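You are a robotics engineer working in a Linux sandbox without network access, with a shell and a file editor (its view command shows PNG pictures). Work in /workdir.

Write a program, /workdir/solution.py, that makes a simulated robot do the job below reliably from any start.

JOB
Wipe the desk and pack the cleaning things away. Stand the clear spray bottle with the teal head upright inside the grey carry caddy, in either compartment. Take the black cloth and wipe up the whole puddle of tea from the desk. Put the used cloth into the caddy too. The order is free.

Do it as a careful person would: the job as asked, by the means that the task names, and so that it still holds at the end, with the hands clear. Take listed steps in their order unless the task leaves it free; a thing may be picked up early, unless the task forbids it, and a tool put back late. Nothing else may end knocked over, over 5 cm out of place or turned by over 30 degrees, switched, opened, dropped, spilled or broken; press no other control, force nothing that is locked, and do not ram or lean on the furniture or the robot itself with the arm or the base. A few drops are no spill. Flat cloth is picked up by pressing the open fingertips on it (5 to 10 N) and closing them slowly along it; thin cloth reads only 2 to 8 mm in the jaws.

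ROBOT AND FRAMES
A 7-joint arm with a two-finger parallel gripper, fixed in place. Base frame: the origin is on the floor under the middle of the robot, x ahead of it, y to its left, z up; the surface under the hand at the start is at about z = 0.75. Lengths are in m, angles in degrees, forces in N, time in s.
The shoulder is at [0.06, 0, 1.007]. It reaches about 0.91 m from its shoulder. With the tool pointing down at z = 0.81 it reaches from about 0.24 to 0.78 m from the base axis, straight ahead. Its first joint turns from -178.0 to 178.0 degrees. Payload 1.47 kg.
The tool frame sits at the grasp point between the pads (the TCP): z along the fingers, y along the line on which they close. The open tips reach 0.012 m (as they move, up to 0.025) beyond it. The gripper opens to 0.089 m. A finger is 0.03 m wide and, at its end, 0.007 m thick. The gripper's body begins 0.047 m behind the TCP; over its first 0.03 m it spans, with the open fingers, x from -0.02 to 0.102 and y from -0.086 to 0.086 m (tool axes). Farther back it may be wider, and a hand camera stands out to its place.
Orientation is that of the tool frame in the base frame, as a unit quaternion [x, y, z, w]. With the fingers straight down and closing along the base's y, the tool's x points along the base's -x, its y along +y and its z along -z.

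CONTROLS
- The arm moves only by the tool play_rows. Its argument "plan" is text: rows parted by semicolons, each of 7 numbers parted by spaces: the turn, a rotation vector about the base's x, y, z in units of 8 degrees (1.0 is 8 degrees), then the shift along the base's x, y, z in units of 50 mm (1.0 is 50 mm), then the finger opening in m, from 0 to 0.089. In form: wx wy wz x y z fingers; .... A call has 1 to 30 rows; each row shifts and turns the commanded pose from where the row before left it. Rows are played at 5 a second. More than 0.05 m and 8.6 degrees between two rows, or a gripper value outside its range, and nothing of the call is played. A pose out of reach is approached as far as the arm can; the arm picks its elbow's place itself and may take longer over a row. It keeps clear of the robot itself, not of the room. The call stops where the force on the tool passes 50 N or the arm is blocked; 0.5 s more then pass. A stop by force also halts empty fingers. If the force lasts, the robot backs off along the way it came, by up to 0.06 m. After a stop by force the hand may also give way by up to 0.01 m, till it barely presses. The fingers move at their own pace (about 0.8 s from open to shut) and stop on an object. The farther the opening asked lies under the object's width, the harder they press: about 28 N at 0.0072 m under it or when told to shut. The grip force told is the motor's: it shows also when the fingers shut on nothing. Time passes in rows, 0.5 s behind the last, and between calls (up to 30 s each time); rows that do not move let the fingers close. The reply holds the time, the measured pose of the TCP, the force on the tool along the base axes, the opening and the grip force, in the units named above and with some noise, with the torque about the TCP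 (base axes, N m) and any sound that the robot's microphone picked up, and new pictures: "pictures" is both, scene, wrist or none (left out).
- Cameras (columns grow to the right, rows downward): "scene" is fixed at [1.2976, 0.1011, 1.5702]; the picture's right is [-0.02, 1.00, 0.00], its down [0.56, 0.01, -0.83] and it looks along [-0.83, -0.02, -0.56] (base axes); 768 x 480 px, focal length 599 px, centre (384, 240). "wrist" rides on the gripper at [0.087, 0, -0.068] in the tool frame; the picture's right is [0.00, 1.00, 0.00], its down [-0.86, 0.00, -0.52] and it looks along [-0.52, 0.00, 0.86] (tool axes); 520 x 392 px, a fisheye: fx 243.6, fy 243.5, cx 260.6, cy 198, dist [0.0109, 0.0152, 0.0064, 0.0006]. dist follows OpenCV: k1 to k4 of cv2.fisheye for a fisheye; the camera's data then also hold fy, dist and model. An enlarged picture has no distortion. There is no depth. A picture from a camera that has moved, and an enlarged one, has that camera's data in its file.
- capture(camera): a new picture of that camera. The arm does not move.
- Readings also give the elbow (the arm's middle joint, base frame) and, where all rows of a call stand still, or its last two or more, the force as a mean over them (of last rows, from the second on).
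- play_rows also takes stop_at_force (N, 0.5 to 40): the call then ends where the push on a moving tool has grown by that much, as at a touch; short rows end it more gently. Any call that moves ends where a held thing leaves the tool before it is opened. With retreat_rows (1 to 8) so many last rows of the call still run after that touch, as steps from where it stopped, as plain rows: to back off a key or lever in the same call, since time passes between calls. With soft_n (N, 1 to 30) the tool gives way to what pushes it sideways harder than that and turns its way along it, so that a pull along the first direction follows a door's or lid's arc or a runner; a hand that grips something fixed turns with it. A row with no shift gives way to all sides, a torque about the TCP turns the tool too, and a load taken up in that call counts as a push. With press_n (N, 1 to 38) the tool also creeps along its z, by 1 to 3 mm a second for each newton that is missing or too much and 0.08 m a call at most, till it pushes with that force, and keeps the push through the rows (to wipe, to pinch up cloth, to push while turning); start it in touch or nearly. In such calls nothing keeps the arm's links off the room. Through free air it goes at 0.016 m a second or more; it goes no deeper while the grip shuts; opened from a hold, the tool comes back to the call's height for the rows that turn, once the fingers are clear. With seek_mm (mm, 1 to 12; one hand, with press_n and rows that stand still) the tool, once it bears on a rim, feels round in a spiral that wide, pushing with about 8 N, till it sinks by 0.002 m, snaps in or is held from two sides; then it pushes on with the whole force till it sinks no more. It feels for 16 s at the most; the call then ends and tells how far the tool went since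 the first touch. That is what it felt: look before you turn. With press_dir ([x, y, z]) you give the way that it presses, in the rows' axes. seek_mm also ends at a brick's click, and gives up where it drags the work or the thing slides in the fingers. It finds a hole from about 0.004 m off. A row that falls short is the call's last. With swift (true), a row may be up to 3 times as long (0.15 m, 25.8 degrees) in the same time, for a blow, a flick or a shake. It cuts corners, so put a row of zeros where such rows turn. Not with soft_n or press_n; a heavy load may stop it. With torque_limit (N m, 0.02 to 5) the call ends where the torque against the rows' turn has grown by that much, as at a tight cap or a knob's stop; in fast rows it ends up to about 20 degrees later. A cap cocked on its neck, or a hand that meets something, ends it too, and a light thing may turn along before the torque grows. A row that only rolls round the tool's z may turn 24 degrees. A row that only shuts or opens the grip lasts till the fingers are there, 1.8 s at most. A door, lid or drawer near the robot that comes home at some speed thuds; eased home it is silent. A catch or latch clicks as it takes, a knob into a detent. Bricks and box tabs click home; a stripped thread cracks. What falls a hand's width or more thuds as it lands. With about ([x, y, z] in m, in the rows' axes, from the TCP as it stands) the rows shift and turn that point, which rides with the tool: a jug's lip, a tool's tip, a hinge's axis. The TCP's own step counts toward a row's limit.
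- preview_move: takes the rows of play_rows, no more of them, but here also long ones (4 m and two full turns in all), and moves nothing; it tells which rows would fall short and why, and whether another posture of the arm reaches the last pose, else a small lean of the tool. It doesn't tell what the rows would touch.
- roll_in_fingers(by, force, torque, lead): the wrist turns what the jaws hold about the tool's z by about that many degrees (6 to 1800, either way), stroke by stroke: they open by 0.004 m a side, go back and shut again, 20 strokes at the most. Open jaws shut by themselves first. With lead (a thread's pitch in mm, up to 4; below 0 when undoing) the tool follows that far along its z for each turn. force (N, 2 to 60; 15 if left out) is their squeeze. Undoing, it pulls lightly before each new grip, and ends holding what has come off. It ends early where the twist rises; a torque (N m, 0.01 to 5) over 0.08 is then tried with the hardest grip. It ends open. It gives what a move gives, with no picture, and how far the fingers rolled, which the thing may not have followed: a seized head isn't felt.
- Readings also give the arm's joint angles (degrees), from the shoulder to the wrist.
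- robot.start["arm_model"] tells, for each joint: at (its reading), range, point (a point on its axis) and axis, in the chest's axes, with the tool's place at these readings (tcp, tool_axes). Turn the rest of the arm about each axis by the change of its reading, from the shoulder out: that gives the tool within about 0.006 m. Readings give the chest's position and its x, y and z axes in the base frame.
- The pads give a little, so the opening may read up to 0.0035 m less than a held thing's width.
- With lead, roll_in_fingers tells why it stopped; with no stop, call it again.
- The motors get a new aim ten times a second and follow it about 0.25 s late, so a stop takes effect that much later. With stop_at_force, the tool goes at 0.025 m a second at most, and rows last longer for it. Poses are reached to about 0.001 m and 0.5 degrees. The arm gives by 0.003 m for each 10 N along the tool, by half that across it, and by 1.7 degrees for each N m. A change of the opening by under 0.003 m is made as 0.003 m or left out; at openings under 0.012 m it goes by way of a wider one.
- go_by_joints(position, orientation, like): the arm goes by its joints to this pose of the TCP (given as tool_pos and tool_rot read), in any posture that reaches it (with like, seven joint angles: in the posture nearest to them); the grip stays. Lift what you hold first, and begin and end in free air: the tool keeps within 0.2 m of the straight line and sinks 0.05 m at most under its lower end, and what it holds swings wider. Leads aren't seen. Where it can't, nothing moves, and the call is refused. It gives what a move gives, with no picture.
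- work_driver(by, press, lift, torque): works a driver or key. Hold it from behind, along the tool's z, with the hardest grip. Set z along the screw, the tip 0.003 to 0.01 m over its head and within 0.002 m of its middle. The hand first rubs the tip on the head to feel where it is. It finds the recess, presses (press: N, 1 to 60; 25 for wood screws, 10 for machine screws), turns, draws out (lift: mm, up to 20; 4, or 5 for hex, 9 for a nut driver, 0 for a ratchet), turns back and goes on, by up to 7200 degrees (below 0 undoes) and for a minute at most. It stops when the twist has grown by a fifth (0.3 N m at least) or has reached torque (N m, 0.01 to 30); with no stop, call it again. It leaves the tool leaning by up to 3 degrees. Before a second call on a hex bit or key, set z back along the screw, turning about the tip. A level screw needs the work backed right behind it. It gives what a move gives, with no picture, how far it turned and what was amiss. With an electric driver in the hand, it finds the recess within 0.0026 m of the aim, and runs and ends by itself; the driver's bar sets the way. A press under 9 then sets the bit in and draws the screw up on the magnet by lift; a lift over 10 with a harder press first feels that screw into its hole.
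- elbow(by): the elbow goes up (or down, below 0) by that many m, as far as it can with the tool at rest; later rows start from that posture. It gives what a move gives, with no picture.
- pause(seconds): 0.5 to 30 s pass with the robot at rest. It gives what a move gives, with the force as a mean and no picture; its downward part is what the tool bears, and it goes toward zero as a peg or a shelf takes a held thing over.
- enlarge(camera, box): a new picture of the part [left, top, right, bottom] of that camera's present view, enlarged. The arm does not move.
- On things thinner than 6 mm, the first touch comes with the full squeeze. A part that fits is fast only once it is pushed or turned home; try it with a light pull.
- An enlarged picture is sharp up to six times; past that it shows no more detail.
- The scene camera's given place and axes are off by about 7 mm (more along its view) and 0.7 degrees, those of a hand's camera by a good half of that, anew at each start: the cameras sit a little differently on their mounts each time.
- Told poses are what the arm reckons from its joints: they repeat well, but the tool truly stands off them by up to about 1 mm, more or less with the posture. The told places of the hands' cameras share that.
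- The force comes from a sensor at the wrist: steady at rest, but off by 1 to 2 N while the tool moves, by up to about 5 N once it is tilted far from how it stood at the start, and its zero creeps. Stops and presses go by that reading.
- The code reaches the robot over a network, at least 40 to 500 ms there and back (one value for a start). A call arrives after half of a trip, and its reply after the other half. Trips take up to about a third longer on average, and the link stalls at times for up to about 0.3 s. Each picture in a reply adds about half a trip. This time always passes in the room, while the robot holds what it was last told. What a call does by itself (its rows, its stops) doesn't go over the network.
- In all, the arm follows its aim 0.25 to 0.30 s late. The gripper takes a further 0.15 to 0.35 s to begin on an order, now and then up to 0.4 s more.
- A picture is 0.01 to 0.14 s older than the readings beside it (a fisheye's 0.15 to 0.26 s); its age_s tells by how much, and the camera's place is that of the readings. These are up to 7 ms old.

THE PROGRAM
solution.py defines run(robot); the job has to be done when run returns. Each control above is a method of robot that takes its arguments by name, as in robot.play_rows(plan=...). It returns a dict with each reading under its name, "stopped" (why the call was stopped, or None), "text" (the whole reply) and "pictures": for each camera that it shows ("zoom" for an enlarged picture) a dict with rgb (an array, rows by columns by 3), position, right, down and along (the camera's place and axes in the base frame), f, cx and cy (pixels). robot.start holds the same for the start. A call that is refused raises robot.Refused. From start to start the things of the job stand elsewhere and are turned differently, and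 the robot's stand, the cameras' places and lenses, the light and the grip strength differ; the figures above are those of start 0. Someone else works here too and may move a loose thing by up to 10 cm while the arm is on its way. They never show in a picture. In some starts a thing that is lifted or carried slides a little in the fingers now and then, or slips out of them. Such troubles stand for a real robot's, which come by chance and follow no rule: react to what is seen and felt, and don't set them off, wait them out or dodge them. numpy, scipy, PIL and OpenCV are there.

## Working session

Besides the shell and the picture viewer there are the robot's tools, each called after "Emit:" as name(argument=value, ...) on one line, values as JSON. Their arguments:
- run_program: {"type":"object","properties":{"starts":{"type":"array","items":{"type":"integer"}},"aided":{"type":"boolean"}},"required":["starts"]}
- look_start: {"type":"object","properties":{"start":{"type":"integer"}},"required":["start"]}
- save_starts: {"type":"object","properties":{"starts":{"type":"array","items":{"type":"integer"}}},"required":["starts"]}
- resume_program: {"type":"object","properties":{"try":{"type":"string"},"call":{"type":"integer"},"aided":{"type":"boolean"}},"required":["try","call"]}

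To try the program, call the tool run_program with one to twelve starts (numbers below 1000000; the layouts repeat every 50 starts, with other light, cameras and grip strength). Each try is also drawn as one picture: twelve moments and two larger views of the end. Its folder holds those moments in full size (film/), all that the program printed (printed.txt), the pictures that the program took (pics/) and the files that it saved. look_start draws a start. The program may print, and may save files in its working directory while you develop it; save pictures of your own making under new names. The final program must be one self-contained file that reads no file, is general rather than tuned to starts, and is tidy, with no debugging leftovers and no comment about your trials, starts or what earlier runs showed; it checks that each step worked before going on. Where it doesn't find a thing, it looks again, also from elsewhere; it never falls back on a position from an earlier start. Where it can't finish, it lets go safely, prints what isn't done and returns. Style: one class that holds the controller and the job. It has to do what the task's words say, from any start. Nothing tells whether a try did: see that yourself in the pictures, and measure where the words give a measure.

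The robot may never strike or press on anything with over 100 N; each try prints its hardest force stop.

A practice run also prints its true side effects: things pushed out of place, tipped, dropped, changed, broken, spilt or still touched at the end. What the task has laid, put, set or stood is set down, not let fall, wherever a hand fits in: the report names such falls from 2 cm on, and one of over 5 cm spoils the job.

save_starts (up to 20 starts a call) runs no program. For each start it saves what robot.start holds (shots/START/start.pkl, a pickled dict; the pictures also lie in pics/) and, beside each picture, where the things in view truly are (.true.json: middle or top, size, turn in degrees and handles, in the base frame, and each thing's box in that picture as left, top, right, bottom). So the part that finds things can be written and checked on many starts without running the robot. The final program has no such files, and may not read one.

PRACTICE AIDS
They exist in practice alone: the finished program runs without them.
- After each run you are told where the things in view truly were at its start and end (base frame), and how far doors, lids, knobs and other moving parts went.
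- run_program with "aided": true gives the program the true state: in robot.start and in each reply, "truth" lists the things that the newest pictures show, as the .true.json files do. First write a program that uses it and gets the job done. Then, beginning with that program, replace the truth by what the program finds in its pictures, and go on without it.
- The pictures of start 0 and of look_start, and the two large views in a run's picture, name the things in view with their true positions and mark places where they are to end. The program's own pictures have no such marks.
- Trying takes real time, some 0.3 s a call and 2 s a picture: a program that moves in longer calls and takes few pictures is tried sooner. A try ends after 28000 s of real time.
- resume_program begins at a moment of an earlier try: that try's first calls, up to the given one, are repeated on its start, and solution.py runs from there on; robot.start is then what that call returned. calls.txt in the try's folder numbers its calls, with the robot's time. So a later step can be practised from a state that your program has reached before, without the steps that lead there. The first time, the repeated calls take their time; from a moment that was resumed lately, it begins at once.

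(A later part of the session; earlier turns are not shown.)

```bash
cd /workdir; cat src/d_job.py
```

```text
    # ------------------------------------------------------------------ looking

    def look(self):
        return self.develop(self.robot.capture(camera="wrist")["pictures"]["wrist"])

    def search(self, see, name, *first):
        """What see finds in a picture taken from the poses given first, or else from elsewhere."""
        for pose in (*first, *SURVEY_POSES):
            self.travel(np.r_[pose[:4], self.pose[4:]] if self.held == "bottle" else pose)
            found = see(self.look())
            if found is not None:
                return found
        raise RuntimeError(f"the {name} was not found")

    def find_caddy(self):
        """Finds the caddy anew and tells whether it still stands where it was last seen."""
        first = [] if self.caddy is None else [self.viewpoint(self.in_caddy(0.0, 0.0, RIM_Z), 1.30)]
        before, self.caddy = self.caddy, self.search(self.see_caddy, "caddy", *first)
        return before is not None and self.caddy_shift(self.caddy, before) < 0.025

    def caddy_stayed(self):
        """Refines the caddy's place from close by; False if it doesn't show where it was."""
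        caddy = self.see_caddy(self.look(), least=0.25)
        if caddy is None or self.caddy_shift(caddy, self.caddy) > 0.025:
            return False
        self.caddy = caddy
        return True

    def go_over_caddy(self, *stages):
        """Goes to the poses that the stages give for the caddy's place, looking at each whether it has been moved."""
        confirmed = False
        for _ in range(ATTEMPTS):
            for stage in stages:
                self.travel(stage())
                if not (self.caddy_stayed() or confirmed):
                    break
            else:
                return
            confirmed = self.find_caddy()
        raise RuntimeError("the caddy's place stays uncertain")

    def find_cloth(self):
        first = [] if self.cloth is None else [self.viewpoint(self.cloth["middle"], 1.30)]
        self.cloth = self.search(self.see_cloth, "cloth", *first)

    def find_bottle(self):
        """Looks at a standing bottle aslant, to tell the front of its head from the back, and at a lying one from above."""
        first = []
        if self.bottle is not None and self.bottle["upright"]:
            first = [self.viewpoint(self.bottle["foot"] + HEAD_MIDDLE[2] * UP, 1.30, back=0.2)]
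        elif self.bottle is not None:
            first = [self.viewpoint(self.bottle["foot"] + HEAD_MIDDLE[2] * along(self.bottle["heading"]), 1.10)]
        self.bottle = self.search(self.see_bottle, "bottle", *first)

    def survey(self):
        """Turns the hand camera to the desk and notes where the things are."""
        self.move(pose_at(SURVEY_POSES[0][:3], 0.0), step=0.04)
        self.move(SURVEY_POSES[0])
        view = self.look()
        self.caddy, self.bottle = self.see_caddy(view), self.see_standing_bottle(view)
        self.cloth, self.tea = self.see_cloth(view), self.see_tea(view)
        if self.caddy is None:
            self.find_caddy()
        if self.bottle is None:
            self.find_bottle()

    # ------------------------------------------------------------------ taking the cloth

    def clear_pose(self, points, headings, opening, reach=0.0):
        """A pose with the fingers near upright, in reach and well clear of things; earlier points are preferred."""
        def cost(option):
            rank, pose = option
            room = self.room(pose, opening) - reach
            slack = min(self.slack(pose), self.slack(shifted(pose, 0.1 * UP)))
            return (100.0 * max(0.015 - slack, 0.0) + 20.0 * max(0.04 - room, 0.0) + 100.0 * max(0.012 - room, 0.0)
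                    + 0.01 * pose[4] + 0.001 * abs(pose[3] - heading_of(pose[:3] - SHOULDER)) + 0.03 * rank)

        return min(((rank, pose_at(point, self.facing(point, heading), pitch)) for rank, point in enumerate(points)
                    for heading in headings for pitch in (0.0, 10.0, 20.0, 30.0)), key=cost)[1]

    @staticmethod
    def covered(points, by):
        """The share of the points that lie on or right beside the other points."""
        return float((spatial.cKDTree(by[:, :2]).query(points[::10, :2])[0] < 0.012).mean())

    def pinch(self, pose):
        """Presses the open fingertips on the cloth at the pose, gathers it between them and lifts it."""
        if not self.feel(shifted(pose, -0.017 * UP), 4.0):
            raise RuntimeError("the fingers did not reach the cloth")
        self.taken_at = self.pose
        for _ in range(8):
            self.grip = min(self.now["opening"], OPEN)
            self.play(self.rest(4), press_n=7.0)
            if not self.set_grip(*np.arange(self.grip - 0.0045, 0.012, -0.0045), SHUT, press_n=7.0):
                break
        if not self.holds("cloth"):
            raise RuntimeError("the pinch missed the cloth")
        self.held = "cloth"
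        self.rise(pose[2] + CLOTH_HANG + 0.05)

    def pinch_on_desk(self):
        """The pose for taking the cloth near its middle: a flat one across its length, a heap any way."""
        points, middle, heading = self.cloth["points"], self.cloth["middle"], self.cloth["heading"]
        spots = [middle + radius * along(angle) for radius in (0.03, 0.06) for angle in range(0, 360, 60)]
        spots = [spot for spot in spots if self.covered(spot[None], points)]
        return self.clear_pose(np.array([middle, *spots]) + 0.02 * UP,
                               heading + np.arange(0.0, 360.0, 180.0 if self.cloth["flat"] else 30.0), OPEN)

    def pinch_on_caddy(self, view):
        """The pose for taking the cloth where it hangs over the caddy's rim or handle, or None."""
        ridges = [(point - 0.003 * normal + RIM_Z * UP, normal) for point, normal in zip(*self.rim)]
        ridges += [(np.array([x, 0.0, HANDLE_Z]), along(90.0)) for x in np.arange(-0.07, 0.071, 0.01)]
        black = self.cloth_coloured(view["colour"]).astype(np.float32) * view["free"]
        options = []
        for local, normal in ridges:
            point, across = self.in_caddy(*local), self.caddy[2] + heading_of(normal)
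            strip = point + box(np.linspace(-0.016, 0.016, 9), np.linspace(-0.04, 0.04, 9), [0.0]) @ turn(UP, across).T
            cover = self.sample(black, self.project(view, strip)).reshape(9, 9).min(axis=0).mean()
            for flip, pitch in itertools.product((0.0, 180.0), (0.0, 15.0, 30.0)) if cover > 0.4 else ():
                pose = pose_at(point + 0.02 * UP, self.facing(point, across + flip), pitch)
                if self.slack(shifted(pose, 0.1 * UP)) > 0.01 and self.room(shifted(pose, 0.02 * UP), OPEN) > 0.008:
                    options.append((0.01 * pitch - cover, pose))
        return min(options, key=lambda option: option[0], default=(None, None))[1]

    def pick_cloth(self):
        self.set_grip(OPEN)
        for _ in range(ATTEMPTS):
            self.find_cloth()
            if np.abs(self.about_caddy(self.cloth["points"])[:, :2] / (CADDY_HALF + 0.1)).max(axis=1).min() < 1.0:
                self.find_caddy()
                pose = self.pinch_on_caddy(self.look())
                if pose is not None:
                    self.travel(shifted(pose, 0.08 * UP))
                    break
            pose = self.pinch_on_desk()
            if self.room(pose, OPEN) < 0.005:
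                raise RuntimeError("there is no room to take the cloth")
            self.travel(at_height(pose, DESK_Z + 0.13))
            again = self.see_cloth(self.look())
            if again and (not self.cloth["flat"] or self.covered(again["points"], self.cloth["points"]) > 0.9):
                break
        self.pinch(pose)

    # ------------------------------------------------------------------ wiping

    def wipe(self, tea):
        """Presses the cloth onto the tea and works outward in a spiral over all of it."""
        middle = tea.mean(axis=0)
        extent = np.linalg.norm(tea - middle, axis=1).max() + 0.005
        for _ in range(2):
            pose = self.clear_pose([middle + 0.03 * UP], range(-90, 91, 15), SHUT, reach=extent)
            self.travel(at_height(pose, DESK_Z + CLOTH_HANG + 0.07))
            if self.room(pose, SHUT) > extent + 0.11 or self.caddy_stayed():
                break
            self.find_caddy()
        self.travel(at_height(pose, DESK_Z + CLOTH_HANG + 0.07))
        self.move(at_height(pose, DESK_Z + 0.15), step=0.02)
        if not self.feel(at_height(pose, DESK_Z + 0.015), 4.0) or self.pose[2] > DESK_Z + 0.07:
            raise RuntimeError("the cloth did not come down on the desk")
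        pose = at_height(pose, self.pose[2])
        spiral = [shifted(pose, min(extent, 0.02 * angle / 360) * along(angle))
                  for angle in np.arange(30.0, 360.0 * (extent / 0.02 + 1.0), 30.0)]
        spiral = [spot for spot in spiral if self.room(spot, SHUT) > 0.008]
        stopped = self.play(self.rows_through([*spiral, pose], 0.015), press_n=6.0)
        if stopped:
            raise RuntimeError(f"the wiping ended early: {stopped}")
        self.rise(DESK_Z + CLOTH_HANG + 0.07)

    def tea_left(self):
        """The tea that still shows round the puddle's place, seen from beside it."""
        middle = self.tea.mean(axis=0)
        area = ((middle[0] - 0.13, middle[0] + 0.13), (middle[1] - 0.13, middle[1] + 0.13))
        outward = heading_of(middle - SHOULDER)
        for aside in (-0.20, -0.28, 0.20):
            spot = middle + aside * along(outward + 90) + (CLOTH_HANG + 0.09) * UP
            self.travel(pose_at(spot, outward, 10.0))
            colour, seen, places = self.from_above(self.look(), DESK_Z, 0.002, area)
            near = np.linalg.norm(places - middle, axis=2) < 0.06
            left = ndimage.binary_opening(self.tea_coloured(colour, least=0.07) & seen)
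            if left.sum() >= 6:
                return places[left]
            if (seen & (colour.min(axis=2) > 0.45))[near].mean() > 0.97:
                return None
        raise RuntimeError("the puddle's place can't be seen")

    def wipe_up(self):
        if self.tea is None:
            self.tea = self.search(self.see_tea, "puddle")
        if self.held != "cloth":
            self.pick_cloth()
        tea = self.tea
        for _ in range(ATTEMPTS):
            self.wipe(tea)
            tea = self.tea_left()
            if tea is None:
                return
        raise RuntimeError("some tea stays on the desk")

    # ------------------------------------------------------------------ packing the cloth

    def cloth_side(self):
        """The compartment (-1 or 1) that the cloth lies in, or None if it isn't wholly in one."""
        self.find_caddy()
        areas = self.see_packed_cloth(self.look())
        side = max((-1, 1), key=areas.get)
        return side if areas[side] > 0.003 and areas[0] + areas[-side] < 0.1 * areas[side] else None

    def bottle_side(self):
        """The compartment that the bottle was last seen standing in, or None."""
        if self.bottle is None or not self.bottle["upright"]:
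            return None
        x, y, _ = self.about_caddy(self.bottle["foot"])[0]
        return int(np.sign(y)) if abs(x) < CADDY_HALF[0] - 0.04 and 0.02 < abs(y) < CADDY_HALF[1] - 0.03 else None

    def cloth_spot(self, side):
        """The cost and the pose for setting the cloth down in one compartment."""
        options = []
        for flip, x, pitch, lean in itertools.product((0, 180), (0.0, -0.05, 0.05), (0.0, 15.0, 30.0),
                                                      (10.0, 0.0, -12.0, -25.0, -38.0)):
            point = self.in_caddy(x, side * 0.077, DESK_Z + 0.09)
            pose = pose_at(point, self.facing(point, self.caddy[2] + flip), pitch, lean * side * (1 if flip else -1))
            slack = min(self.slack(pose), self.slack(at_height(pose, RIM_Z + CLOTH_HANG + 0.02)))
            if slack < -0.05:
                continue
            while self.room(pose, 0.025) < 0.01 and pose[2] < 1.1:
                pose[2] += 0.01
            cost = (100.0 * max(0.012 - slack, 0.0) + 5.0 * (pose[2] - point[2]) + 0.003 * pitch + abs(x)
                    + 0.003 * abs(lean - 10.0) + 0.0005 * abs(pose[3] - heading_of(point - SHOULDER)))
            options.append((cost, pose))
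        return min(options, key=lambda option: option[0], default=(math.inf, None))

    def side_for_cloth(self):
        if self.bottle_side():
            return -self.bottle_side()
        return min((-1, 1), key=lambda side: self.cloth_spot(side)[0] + self.bottle_spot(-side, 45.0)[0])

    def lower_cloth(self):
        """Lowers the hanging cloth along the divider into one compartment and lets go there."""
        side, top = None, RIM_Z + CLOTH_HANG + 0.02

        def plan():
            nonlocal side
            side = self.side_for_cloth()
            if self.cloth_spot(side)[1] is None:
                raise RuntimeError("the caddy is out of reach")
            return at_height(self.cloth_spot(side)[1], top)

        self.go_over_caddy(plan)
        pose = self.cloth_spot(side)[1]
        leaning = shifted(at_height(pose, top), -0.035 * side * along(self.caddy[2] + 90))
        self.move(leaning, at_height(leaning, HANDLE_Z + 0.06), at_height(pose, HANDLE_Z + 0.03), step=0.015)
        self.feel(pose, 6.0)
        self.let_go(self.now["opening"] + 0.02)
        self.rise(HANDLE_Z + 0.09)
        self.set_grip(OPEN)

    def pack_cloth(self):
        if self.held != "cloth":
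            if self.cloth_side():
                return
            self.pick_cloth()
        self.lower_cloth()
        if not self.cloth_side():
            raise RuntimeError("the cloth doesn't lie wholly in a compartment")

    # ------------------------------------------------------------------ the bottle

    def head_grasp(self):
        """A pose with the head between the pads. Where a square hold is out of reach it is
        askew, and the closing jaws turn the bottle on its foot."""
        options = []
        foot, heading = self.bottle["foot"], self.bottle["heading"]
        for flip, pitch, skew in itertools.product((0, 180), (45.0, 55.0, 65.0), np.arange(-48.0, 49.0, 4.0)):
            point = foot + HEAD_GRIP_Z * UP + (0.022 * along(heading) if flip else 0.0)
            pose = pose_at(point, self.facing(point, heading + flip + skew), pitch)
            if min(self.slack(pose), self.slack(shifted(pose, 0.025 * UP))) > 0.012:
                options.append((abs(skew) + 1.5 * pitch + 0.2 * flip, pose))
        for _, pose in sorted(options, key=lambda option: option[0]):
            if self.room(pose, OPEN, mind_bottle=False) > 0.01:
                return pose
        raise RuntimeError("the bottle is out of reach")

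    def confirm_bottle(self):
        """Refines the bottle's place from close by; it must show where it was."""
        before = self.bottle
        self.bottle = self.see_standing_bottle(self.look(), before["heading"] + np.array([-20.0, 20.0])) or before
        if (self.bottle is before or np.linalg.norm(self.bottle["foot"] - before["foot"]) > 0.02
                or abs(wrap(self.bottle["heading"] - before["heading"])) > 25.0):
            raise RuntimeError("the bottle isn't where it was")

    def pick_bottle(self):
        """Closes in on the head in stages, with a look at each, and lifts the bottle by it."""
        if not self.bottle["upright"]:
            raise RuntimeError("the bottle doesn't stay upright")
        self.set_grip(OPEN)
        grasp = self.head_grasp()
        self.travel(backed(grasp, 0.11))
        for back in (0.06, 0.0):
            self.confirm_bottle()
            grasp = self.head_grasp()
            self.move(backed(grasp, 0.06), backed(grasp, back), step=0.015)
        self.confirm_bottle()
        self.clasp_bottle(grasp, "bottle")
        self.move(shifted(grasp, 0.025 * UP), step=0.01)

    def clasp_bottle(self, grasp, part):
        self.set_grip(*np.arange(OPEN - 0.007, HELD_OPENINGS[part][0], -0.007), SHUT)
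        if not self.holds(part):
            raise RuntimeError("the jaws missed the bottle")
        self.bottle, self.held, self.taken_at = None, part, grasp

    def body_grasp(self):
        """A pose with the toppled bottle's body between the pads, if possible with the camera over its head."""
        heading = self.bottle["heading"]
        point = self.bottle["foot"] + BODY_GRIP_Z * along(heading) + 0.032 * UP
        for skew, pitch, flip in itertools.product((0, 15, -15, 30, -30), (-10.0, 0.0, 18.0, 35.0), (0, 180)):
            pose = pose_at(point, self.facing(point, heading + flip + skew), pitch)
            if (min(self.slack(pose), self.slack(backed(pose, 0.1))) > 0.006
                    and min(self.room(backed(pose, back), OPEN, mind_bottle=False) for back in (0.0, 0.06)) > 0.005):
                return pose, flip
        raise RuntimeError("the toppled bottle is out of reach")

    def raise_bottle(self):
        """Swings the toppled bottle upright on a free spot. If its hold allows no swing, it is laid handier instead."""
        self.set_grip(OPEN)
        self.find_bottle()
        grasp, flip = self.body_grasp()
        self.travel(backed(grasp, 0.13))
        self.move(backed(grasp, 0.05), step=0.02)
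        self.feel(grasp, 6.0)
        self.clasp_bottle(self.pose, "bottle's body")
        self.rise(DESK_Z + 0.1)
        outward = heading_of(STANDING_SPOT - SHOULDER)
        swings = not flip and grasp[4] <= 0.0
        if swings:
            pose = pose_at(STANDING_SPOT + BODY_GRIP_Z * UP, outward, grasp[4] + 90.0)
        else:
            pose = pose_at(LYING_SPOT + 0.032 * UP, outward + (math.copysign(115.0, grasp[3]) if flip else 0.0), grasp[4])
        self.travel(pose_at(LYING_SPOT + 0.25 * UP, pose[3], grasp[4]))
        self.move(at_height(pose, DESK_Z + 0.25), shifted(pose, 0.035 * UP), step=0.02, within=0.012)
        if not self.feel(shifted(pose, -0.03 * UP), 3.0):
            raise RuntimeError("the bottle did not come down on the desk")
        self.let_go(OPEN)
        heading = pose[3] + flip
        self.bottle = {"foot": at_height(pose, DESK_Z)[:3] - (0.0 if swings else BODY_GRIP_Z) * along(heading),
                       "heading": heading, "upright": swings}
        self.move(backed(self.pose, 0.1), step=0.015, within=0.012)
        self.rise(1.12)

    def bottle_spot(self, side, pitch):
        """The cost and the hand's pose for standing the bottle in one compartment."""
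        options = []
        for flip, x, skew in itertools.product((0, 180), (0.0, -0.04, 0.04, -0.075, 0.075), (0, -12, 12, -24, 24)):
            point = self.in_caddy(x, side * 0.056, DESK_Z + 0.004 + HEAD_GRIP_Z)
            pose = pose_at(point, self.facing(point, self.caddy[2] + flip + skew), pitch)
            slack = min(self.slack(pose), self.slack(shifted(pose, 0.15 * UP)))
            options.append((100.0 * max(0.012 - slack, 0.0) + 3.0 * max(0.07 - slack, 0.0) + abs(x)
                            + 0.01 * abs(skew), pose))
        return min(options, key=lambda option: option[0])

    def lower_bottle(self):
        """Stands the held bottle on the floor of the free compartment and lets go there."""
        def spot():
            return self.bottle_spot(self.free_side, self.taken_at[4])[1]

        self.go_over_caddy(lambda: self.lifted(spot(), 1.235), lambda: shifted(spot(), 0.15 * UP))
        pose = spot()
        self.move(shifted(pose, 0.15 * UP), step=0.02)
        if not self.feel(shifted(pose, -0.025 * UP), 3.0) or self.pose[2] > pose[2] + 0.045:
            raise RuntimeError("the bottle did not come down on the caddy's floor")
        self.let_go(0.07)
        self.bottle = {"foot": at_height(pose, DESK_Z)[:3], "heading": pose[3], "upright": True}
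        self.move(shifted(backed(self.pose, 0.03), 0.08 * UP), step=0.02, within=0.012)

    def bottle_packed(self):
        """Looks whether the bottle stands in the caddy, and notes which compartment the cloth leaves free."""
        self.find_caddy()
        areas = self.see_packed_cloth(self.look())
        self.free_side = min((-1, 1), key=lambda side: (areas[side] > 0.2 * areas[-side] + 0.001,
                                                        self.bottle_spot(side, 45.0)[0]))
        self.find_bottle()
        return self.bottle_side() is not None

    def pack_bottle(self):
        if self.held != "bottle":
            self.put_back()
            if self.bottle_packed():
                return
            for _ in range(3):
                if not self.bottle["upright"]:
                    self.raise_bottle()
                    self.find_bottle()
            self.pick_bottle()
        self.lower_bottle()
        if not self.bottle_packed():
            raise RuntimeError("the bottle doesn't stand in a compartment")

    # ------------------------------------------------------------------ the job

    def put_back(self):
        """Sets what the hand holds down where it was taken."""
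        if self.held:
            self.travel(self.lifted(self.taken_at, self.taken_at[2] + (0.25 if self.held == "cloth" else 0.05)))
            self.feel(shifted(self.taken_at, -0.01 * UP), 3.0)
            self.let_go(OPEN)
            self.rise(self.pose[2] + 0.1)

    def recover(self):
        """Takes the hand up and out of a step that went wrong."""
        if self.held and not self.holds(self.held):
            self.held = None
        if not self.held and self.grip == SHUT:
            self.let_go(min(self.now["opening"] + 0.03, OPEN))
        if self.cramped:
            self.cramped = False
            self.play(self.rows_through([self.lifted(self.pose, 1.27 if self.held else 1.15)], 0.02))
            self.unwind()
        self.rise(1.15)

    def persist(self, step):
        """Tries a step till it works, and tells whether it did."""
        for attempt in range(ATTEMPTS):
            try:
                if attempt:
                    self.recover()
                step()
                return True
            except (RuntimeError, self.robot.Refused) as trouble:
                print(f"{step.__name__}: {trouble}")
        return False

    def withdraw(self):
        self.put_back()
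        self.travel(SURVEY_POSES[0])

    def run(self):
        self.persist(self.survey)
        steps = {"wiping up the tea": self.wipe_up, "packing the cloth": self.pack_cloth,
                 "packing the bottle": self.pack_bottle, "clearing the hand": self.withdraw}
        undone = [name for name, step in steps.items() if not self.persist(step)]
        print("Not done: " + ", ".join(undone) if undone else "Done.")


def run(robot):
    DeskJob(robot).run()
```

```bash
cd /workdir; ls runs | tail -30; cat dev/fault.py; cat dev/wrap.py; cat dev/tr.sh; cat v/f.py | tail -3
```

```text
011_start105
011_start106
011_start109
011_start111
011_start112
011_start114
011_start115
011_start116
011_start117
011_start119
012_start1000
012_start100001
012_start10010
012_start20013
012_start2004
012_start250008
012_start500012
012_start50018
012_start5007
012_start750017
012_start999956
012_start999964
013_start151
013_start153
013_start157
013_start163
014_start151
014_start153
014_start157
014_start163


# ---- fault injection (development only)
def _inject(kinds):
    import zlib
    st={}
    def hook(job,tag,name,k):
        if 'rng' not in st:
            st['rng']=g=np.random.default_rng(zlib.crc32(job.robot.start['pictures']['wrist']['rgb'].tobytes()))
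            st['kind']=kinds[g.integers(len(kinds))]; st['left']=None
        g=st['rng']; what,where,span=st['kind']
        if name!='play_rows' or st.get('done'): return
        if where not in tag: return
        if what=='drop':
            if not job.held or 'feel' in tag or 'press_n' in k: return
            rows=[r.split() for r in k['plan'].split(';')]
            if st['left'] is None: st['left']=int(g.integers(*span))
            n=st['left']
            if n>=len(rows): st['left']-=len(rows); return
            st['done']=True
            rows=rows[:n+1][-26:] if n<26 else rows[:26]
            rows+=[['0']*6+['0.06']]*2+[['0']*6+['0']]*2
            print('FAULT',what,where,n); job.note('FAULT',what,where,n)
            return dict(k,plan=';'.join(' '.join(r) for r in rows))
        st['done']=True
        d=g.uniform(0.04,0.1)*along(g.uniform(0,360)); a=g.uniform(-15,15)
        print('FAULT',what,where,np.round(d[:2],2),round(a)); job.note('FAULT',what,where,d,a)
        if what=='caddy': job.caddy=job.caddy+np.r_[d[:2],a]
        if what=='bottle': job.bottle=dict(job.bottle,foot=job.bottle['foot']+d,heading=job.bottle['heading']+a)
    HOOKS.append(hook)


# ---- development wrapper
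HOOKS=[]
def run(robot):
    import pickle, sys, traceback
    log=[]; txt=open('trace.txt','w'); seen={}
    def note(*a): print(*a,file=txt,flush=True)
    class Proxy:
        start=robot.start; Refused=robot.Refused
        def __getattr__(s,name):
            def call(**k):
                st=[f.name for f in traceback.extract_stack()[:-1] if f.filename.endswith('solution.py') and f.name not in('play','run','call','<lambda>','inner','persist','<listcomp>')]
                tag='/'.join(st)
                for h in HOOKS: k=h(job,tag,name,k) or k
                r=getattr(robot,name)(**k)
                if r.get('pictures'):
                    log.append((tag,dict(r,caddy=job.caddy,**{x:job.now[x] for x in('tool_pos','tool_rot','opening','t')})))
                    for t in r.get('truth',[]):
                        if t['name'] in('spray bottle','cleaning caddy','cloth'):
                            v=(t['centre'],t.get('yaw'),t.get('tilt'),t.get('top_z'))
                            if seen.get(t['name'])!=v: note('    TRUTH',t['name'],*v); seen[t['name']]=v
                    note('  pic',len(log)-1,tag)
                elif 'tool_pos' in r:
                    old=job.now; job.now=r; p=job.pose; job.now=old
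                    note('%.1f'%r['t'],tag,{x:y for x,y in k.items() if x!='plan'} or '','%.3f %.3f %.3f %.0f %.0f %.0f'%tuple(p),'F',r['ft_force'],'o',r['opening'],r['grasp_force'],'T',r['torque'],'q',[round(q) for q in r['joint angles']],'elz %.2f'%r['elbow'][2],(r['stopped'] or '')[:110],r.get('sound') or '')
                return r
            return call
    job=DeskJob(Proxy())
    def spy(name,fmt):
        f=getattr(job,name)
        def inner(*a,**k):
            r=f(*a,**k); note('   ',name,None if r is None else fmt(r)); return r
        inner.__name__=name
        setattr(job,name,inner)
    spy('see_caddy',lambda r:np.round(r,3).tolist())
    spy('see_standing_bottle',lambda r:'%s %.0f fit %.2f'%(np.round(r['foot'],3).tolist(),r['heading'],r['fit']))
    spy('see_cloth',lambda r:'%s %.0f area %.3f'%(np.round(r['middle'],3).tolist(),r['heading'],len(r['points'])*9e-6))
    spy('see_lying_bottle',lambda r:'%s %.0f fit %.2f'%(np.round(r['foot'],3).tolist(),r['heading'],r['fit']))
    spy('pinch_on_caddy',lambda r:np.round(r,3).tolist())
    spy('see_packed_cloth',lambda r:{k:round(float(v),4) for k,v in r.items()})
    spy('tea_left',lambda r:'%s %d'%(np.round(r.mean(0),3).tolist(),len(r)))
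    spy('recover',str)
    job.note=note
    try: job.run()
    except Exception as e:
        note(traceback.format_exc()); print('EXC',repr(e)[:200])
    try: Proxy().capture(camera='scene')
    finally: pickle.dump(log,open('log.pkl','wb'))
#!/bin/bash
# compact trace of a run
cut -c1-300 /workdir/runs/$1/trace.txt | sed 's/ T \[.*elz [0-9.]*//; s/stopped in row/ROW/; s/the force on the tool changed by as much.*/touch/; s/travel\/move/tr/; s/stop_at_force/saf/'
        if what=='bottle': job.bottle=dict(job.bottle,foot=job.bottle['foot']+d,heading=job.bottle['heading']+a)
    HOOKS.append(hook)
_inject([('drop','lower_bottle',(2,22))])
```

```bash
cd /workdir; for s in 163; do cat runs/014_start$s/printed.txt; cut -c1-220 runs/014_start$s/trace.txt | tail -90; done
```

```text
FAULT drop lower_bottle 8
pack_bottle: the bottle slipped out of the fingers
pack_bottle: the bottle's body slipped out of the fingers
pack_bottle: the bottle's body slipped out of the fingers
pack_bottle: the bottle's body slipped out of the fingers
pack_bottle: the bottle's body slipped out of the fingers
withdraw: the bottle's body slipped out of the fingers
Not done: packing the bottle
126.2 pack_bottle/bottle_packed/find_bottle/search/travel/move  0.420 -0.001 1.250 0 32 0 F [0.3, -0.3, 0.1] o 0.0304 0.1 T [0.03, 0.05, 0.03] q [18, -41, -9, 116, -11, 73, 9] elz 1.26  
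  pic 15 pack_bottle/bottle_packed/find_bottle/search/look
    see_standing_bottle None
    see_lying_bottle [0.775, -0.023, 0.75] 31 fit 0.84
129.4 pack_bottle/raise_bottle/set_grip  0.420 -0.000 1.250 0 31 -0 F [0.4, -0.1, -0.1] o 0.0888 0.0 T [0.01, 0.05, 0.01] q [18, -41, -9, 116, -11, 73, 9] elz 1.26  
133.0 pack_bottle/raise_bottle/find_bottle/search/travel/move  0.832 0.083 0.998 6 30 0 F [-0.1, 0.0, 0.2] o 0.0888 0.1 T [-0.01, 0.0, 0.0] q [14, 43, -14, 62, 13, 46, -5] elz 1.19  
  pic 16 pack_bottle/raise_bottle/find_bottle/search/look
    see_standing_bottle None
    see_lying_bottle [0.755, 0.04, 0.75] 16 fit 0.88
135.4 pack_bottle/raise_bottle/travel/move  0.823 0.058 0.888 16 35 -0 F [0.2, 0.0, 0.2] o 0.0888 0.0 T [-0.01, 0.04, 0.0] q [5, 44, -2, 81, 20, 22, -28] elz 1.18  
137.1 pack_bottle/raise_bottle/move  0.867 0.071 0.823 16 35 -0 F [-0.2, -0.2, -0.1] o 0.0888 0.0 T [0.03, -0.03, 0.02] q [6, 60, -2, 63, 19, 24, -26] elz 1.11  
139.7 pack_bottle/raise_bottle/feel {'stop_at_force': 6.0} 0.895 0.079 0.783 16 35 0 F [0.4, 0.2, -0.1] o 0.0888 0.0 T [-0.03, 0.03, 0.0] q [6, 76, -2, 41, 17, 29, -23] elz 1.03  
148.6 pack_bottle/raise_bottle/clasp_bottle/set_grip  0.895 0.079 0.784 16 35 0 F [0.7, 0.5, 3.3] o 0.0624 17.5 T [0.03, 0.13, -0.03] q [6, 75, -2, 42, 17, 29, -22] elz 1.03  
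150.1 pack_bottle/raise_bottle/rise/move  0.895 0.079 0.822 15 35 0 F [0.1, -0.2, 0.2] o 0.0 13.3 T [0.01, 0.03, 0.02] q [6, 70, -3, 45, 17, 31, -22] elz 1.06 stopped in row 3: the held thing left the tool; the commanded
153.1 recover/let_go/set_grip  0.895 0.079 0.822 15 35 0 F [0.3, -0.1, 0.2] o 0.03 0.1 T [0.0, 0.05, 0.01] q [6, 70, -3, 45, 17, 31, -22] elz 1.06  
157.4 recover/rise/move  0.825 0.072 1.150 16 35 0 F [0.1, 0.0, 0.1] o 0.03 0.1 T [-0.01, 0.02, 0.0] q [6, 42, -5, 41, 12, 63, -15] elz 1.19  
    recover None
160.3 pack_bottle/bottle_packed/find_caddy/search/travel/move  0.490 0.224 1.206 27 20 -0 F [0.0, -0.2, 0.2] o 0.03 0.0 T [0.02, 0.01, 0.01] q [22, -11, 5, 96, 1, 75, 0] elz 1.30  
    TRUTH spray bottle [0.843, 0.066, 0.777] -75.0 95 None
  pic 17 pack_bottle/bottle_packed/find_caddy/search/look
    see_caddy [0.546, 0.251, 1.243]
  pic 18 pack_bottle/bottle_packed/look
    see_packed_cloth {-1: 0.0126, 0: 0.0, 1: 0.0}
163.3 pack_bottle/bottle_packed/find_bottle/search/travel/move  0.420 -0.000 1.250 0 32 0 F [-0.1, 0.0, 0.2] o 0.03 0.1 T [0.01, 0.0, 0.02] q [12, -41, -6, 117, -7, 72, 6] elz 1.26  
  pic 19 pack_bottle/bottle_packed/find_bottle/search/look
    see_standing_bottle None
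    see_lying_bottle [1.112, -0.084, 0.75] 127 fit 0.84
166.5 pack_bottle/raise_bottle/set_grip  0.420 0.000 1.250 0 32 0 F [0.1, 0.0, 0.0] o 0.0883 0.1 T [0.0, 0.02, 0.01] q [12, -41, -6, 117, -7, 72, 6] elz 1.26  
170.1 pack_bottle/raise_bottle/find_bottle/search/travel/move  0.831 0.086 0.998 6 30 -0 F [0.1, -0.2, 0.1] o 0.0883 0.0 T [0.03, 0.01, 0.02] q [10, 43, -6, 62, 6, 46, -2] elz 1.19  
  pic 20 pack_bottle/raise_bottle/find_bottle/search/look
    see_standing_bottle None
    see_lying_bottle [0.753, 0.031, 0.75] 17 fit 0.89
172.7 pack_bottle/raise_bottle/travel/move  0.820 0.053 0.889 18 35 -0 F [0.1, 0.1, 0.1] o 0.0883 0.0 T [-0.01, 0.02, 0.01] q [-2, 43, 6, 82, 13, 21, -26] elz 1.19  
174.5 pack_bottle/raise_bottle/move  0.864 0.066 0.822 17 35 0 F [0.2, -0.1, 0.1] o 0.0883 0.0 T [0.0, 0.03, 0.03] q [1, 59, 5, 65, 11, 22, -24] elz 1.11  
177.1 pack_bottle/raise_bottle/feel {'stop_at_force': 6.0} 0.891 0.075 0.781 17 35 -0 F [0.1, 0.0, 0.2] o 0.0883 0.1 T [-0.01, 0.01, 0.01] q [2, 74, 4, 45, 10, 28, -22] elz 1.04  
181.6 pack_bottle/raise_bottle/clasp_bottle/set_grip  0.892 0.074 0.785 17 35 0 F [1.3, 0.3, 3.9] o 0.0608 18.6 T [0.01, 0.08, -0.05] q [2, 73, 4, 45, 10, 28, -22] elz 1.04  
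183.0 pack_bottle/raise_bottle/rise/move  0.892 0.075 0.823 17 35 0 F [0.0, 0.1, -0.2] o 0.0112 0.7 T [-0.02, -0.02, -0.01] q [2, 69, 4, 47, 10, 30, -22] elz 1.07 stopped in row 3: the held thing left the tool; the comma
185.4 recover/let_go/set_grip  0.892 0.075 0.823 17 35 0 F [0.2, 0.1, 0.0] o 0.0412 0.1 T [-0.02, 0.02, -0.01] q [2, 69, 4, 47, 10, 30, -22] elz 1.06  
189.7 recover/rise/move  0.822 0.068 1.150 17 35 0 F [0.2, 0.2, 0.0] o 0.0412 0.1 T [-0.03, 0.02, -0.01] q [2, 41, 3, 42, 7, 62, -16] elz 1.19  
    recover None
192.5 pack_bottle/bottle_packed/find_caddy/search/travel/move  0.495 0.224 1.207 27 20 0 F [0.0, 0.2, 0.2] o 0.0412 0.0 T [-0.04, 0.02, 0.0] q [14, -11, 11, 95, 3, 75, -2] elz 1.30  
    TRUTH spray bottle [0.84, 0.06, 0.777] -74.0 95 None
  pic 21 pack_bottle/bottle_packed/find_caddy/search/look
    see_caddy [0.546, 0.251, 1.215]
  pic 22 pack_bottle/bottle_packed/look
    see_packed_cloth {-1: 0.0127, 0: 0.0, 1: 0.0}
195.8 pack_bottle/bottle_packed/find_bottle/search/travel/move  0.419 -0.001 1.251 -0 32 0 F [-0.1, 0.0, 0.0] o 0.0412 0.0 T [0.0, -0.01, 0.02] q [2, -40, -1, 117, -2, 72, 1] elz 1.26  
  pic 23 pack_bottle/bottle_packed/find_bottle/search/look
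    see_standing_bottle None
    see_lying_bottle [1.139, -0.058, 0.75] 136 fit 0.83
198.7 pack_bottle/raise_bottle/set_grip  0.420 -0.001 1.250 -0 32 0 F [0.3, -0.1, 0.0] o 0.0888 0.1 T [0.01, 0.04, 0.02] q [2, -40, -1, 117, -2, 72, 1] elz 1.26  
202.3 pack_bottle/raise_bottle/find_bottle/search/travel/move  0.832 0.088 0.998 6 29 -0 F [0.4, 0.1, 0.3] o 0.0888 0.0 T [-0.02, 0.07, 0.01] q [6, 43, 2, 61, -2, 46, 1] elz 1.19  
  pic 24 pack_bottle/raise_bottle/find_bottle/search/look
    see_standing_bottle None
    see_lying_bottle [0.749, 0.023, 0.75] 18 fit 0.89
204.9 pack_bottle/raise_bottle/travel/move  0.816 0.045 0.889 18 35 0 F [-0.1, 0.7, 0.0] o 0.0888 0.0 T [-0.08, -0.02, -0.04] q [-9, 43, 14, 84, 5, 20, -24] elz 1.19  
206.7 pack_bottle/raise_bottle/move  0.859 0.061 0.823 18 35 0 F [0.2, 0.0, -0.1] o 0.0888 0.3 T [-0.01, 0.02, 0.01] q [-4, 59, 12, 67, 3, 22, -22] elz 1.11  
209.3 pack_bottle/raise_bottle/feel {'stop_at_force': 6.0} 0.886 0.070 0.783 19 35 0 F [0.2, 0.2, 0.0] o 0.0888 0.0 T [-0.04, 0.02, 0.0] q [-2, 72, 11, 49, 2, 26, -22] elz 1.05  
213.4 pack_bottle/raise_bottle/clasp_bottle/set_grip  0.886 0.069 0.784 18 35 -0 F [1.6, 0.5, 2.6] o 0.064 17.7 T [-0.02, 0.09, -0.06] q [-1, 72, 10, 49, 2, 27, -21] elz 1.05  
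214.5 pack_bottle/raise_bottle/rise/move  0.885 0.069 0.822 18 35 -0 F [0.0, 0.1, -1.2] o 0.0216 2.4 T [-0.01, -0.06, -0.01] q [-2, 67, 10, 51, 2, 29, -20] elz 1.07 stopped in row 3: the held thing left the tool; the com
217.9 recover/let_go/set_grip  0.885 0.069 0.822 19 35 -0 F [0.3, 0.3, -0.2] o 0.0519 0.0 T [-0.04, 0.02, -0.01] q [-2, 67, 10, 52, 2, 28, -21] elz 1.07  
222.1 recover/rise/move  0.816 0.064 1.150 19 35 -0 F [0.2, 0.1, -0.3] o 0.0519 0.1 T [-0.02, 0.0, 0.0] q [-2, 39, 10, 46, 2, 61, -15] elz 1.20  
    recover None
225.0 pack_bottle/bottle_packed/find_caddy/search/travel/move  0.493 0.224 1.206 27 20 0 F [0.2, 0.1, 0.0] o 0.0519 0.2 T [-0.02, 0.02, 0.02] q [6, -11, 18, 96, 5, 75, -3] elz 1.30  
    TRUTH spray bottle [0.838, 0.055, 0.777] -72.0 95 None
  pic 25 pack_bottle/bottle_packed/find_caddy/search/look
    see_caddy [0.546, 0.25, 1.115]
  pic 26 pack_bottle/bottle_packed/look
    see_packed_cloth {-1: 0.0127, 0: 0.0, 1: 0.0}
228.1 pack_bottle/bottle_packed/find_bottle/search/travel/move  0.420 0.000 1.249 -0 32 0 F [0.4, 0.3, -0.1] o 0.0519 0.0 T [-0.04, 0.04, -0.01] q [-4, -40, 2, 117, 3, 72, -2] elz 1.26  
  pic 27 pack_bottle/bottle_packed/find_bottle/search/look
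    see_standing_bottle None
    see_lying_bottle [1.108, -0.085, 0.75] 128 fit 0.84
231.0 pack_bottle/raise_bottle/set_grip  0.420 -0.000 1.250 -0 32 0 F [0.5, 0.0, -0.1] o 0.0888 0.1 T [-0.01, 0.05, 0.01] q [-4, -40, 2, 117, 3, 72, -2] elz 1.26  
234.6 pack_bottle/raise_bottle/find_bottle/search/travel/move  0.839 0.083 0.999 6 28 0 F [-0.1, 0.3, 0.3] o 0.0888 0.2 T [-0.05, -0.01, -0.01] q [2, 47, 7, 54, -6, 52, 3] elz 1.17  
  pic 28 pack_bottle/raise_bottle/find_bottle/search/look
    see_standing_bottle None
    see_lying_bottle [0.749, 0.018, 0.75] 19 fit 0.91
237.4 pack_bottle/raise_bottle/travel/move  0.816 0.042 0.887 20 35 -0 F [0.3, 0.1, 0.1] o 0.0888 0.1 T [-0.03, 0.05, 0.02] q [-13, 44, 19, 84, -1, 21, -22] elz 1.18  
239.0 pack_bottle/raise_bottle/move  0.860 0.057 0.824 20 35 0 F [0.3, 0.1, -0.1] o 0.0888 0.1 T [-0.02, 0.03, 0.03] q [-7, 60, 16, 66, -3, 23, -21] elz 1.11  
241.7 pack_bottle/raise_bottle/feel {'stop_at_force': 6.0} 0.886 0.066 0.782 19 35 0 F [0.1, 0.5, -0.1] o 0.0888 0.0 T [-0.06, -0.01, -0.02] q [-4, 72, 15, 49, -3, 27, -20] elz 1.05  
245.9 pack_bottle/raise_bottle/clasp_bottle/set_grip  0.886 0.065 0.784 19 35 0 F [1.7, 0.8, 2.6] o 0.0612 17.3 T [-0.04, 0.08, -0.04] q [-4, 72, 15, 49, -3, 26, -20] elz 1.05  
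247.2 pack_bottle/raise_bottle/rise/move  0.886 0.065 0.827 19 35 0 F [0.1, 0.2, -0.1] o 0.0 11.9 T [-0.05, 0.0, -0.01] q [-4, 67, 15, 51, -3, 29, -19] elz 1.07 stopped in row 3: the held thing left the tool; the command
248.3 withdraw/put_back/travel/move  0.885 0.067 0.832 19 35 0 F [0.4, 0.3, -0.3] o 0.0 14.7 T [-0.04, 0.03, 0.01] q [-4, 66, 15, 52, -3, 30, -19] elz 1.08  
251.3 recover/let_go/set_grip  0.885 0.067 0.832 19 35 0 F [0.3, 0.4, -0.1] o 0.0304 0.1 T [-0.05, 0.02, 0.0] q [-4, 66, 15, 52, -3, 30, -19] elz 1.08  
255.5 recover/rise/move  0.816 0.062 1.151 19 35 0 F [0.2, 0.1, -0.1] o 0.0304 0.1 T [-0.02, 0.02, 0.01] q [-5, 40, 15, 46, -1, 62, -15] elz 1.20  
    recover None
258.6 withdraw/travel/move  0.420 -0.001 1.249 -0 32 -0 F [0.0, 0.3, 0.2] o 0.0304 0.2 T [-0.05, 0.02, -0.01] q [-16, -41, 8, 117, 10, 72, -8] elz 1.26  
    TRUTH spray bottle [0.836, 0.051, 0.777] -72.0 95 None
  pic 29 
```

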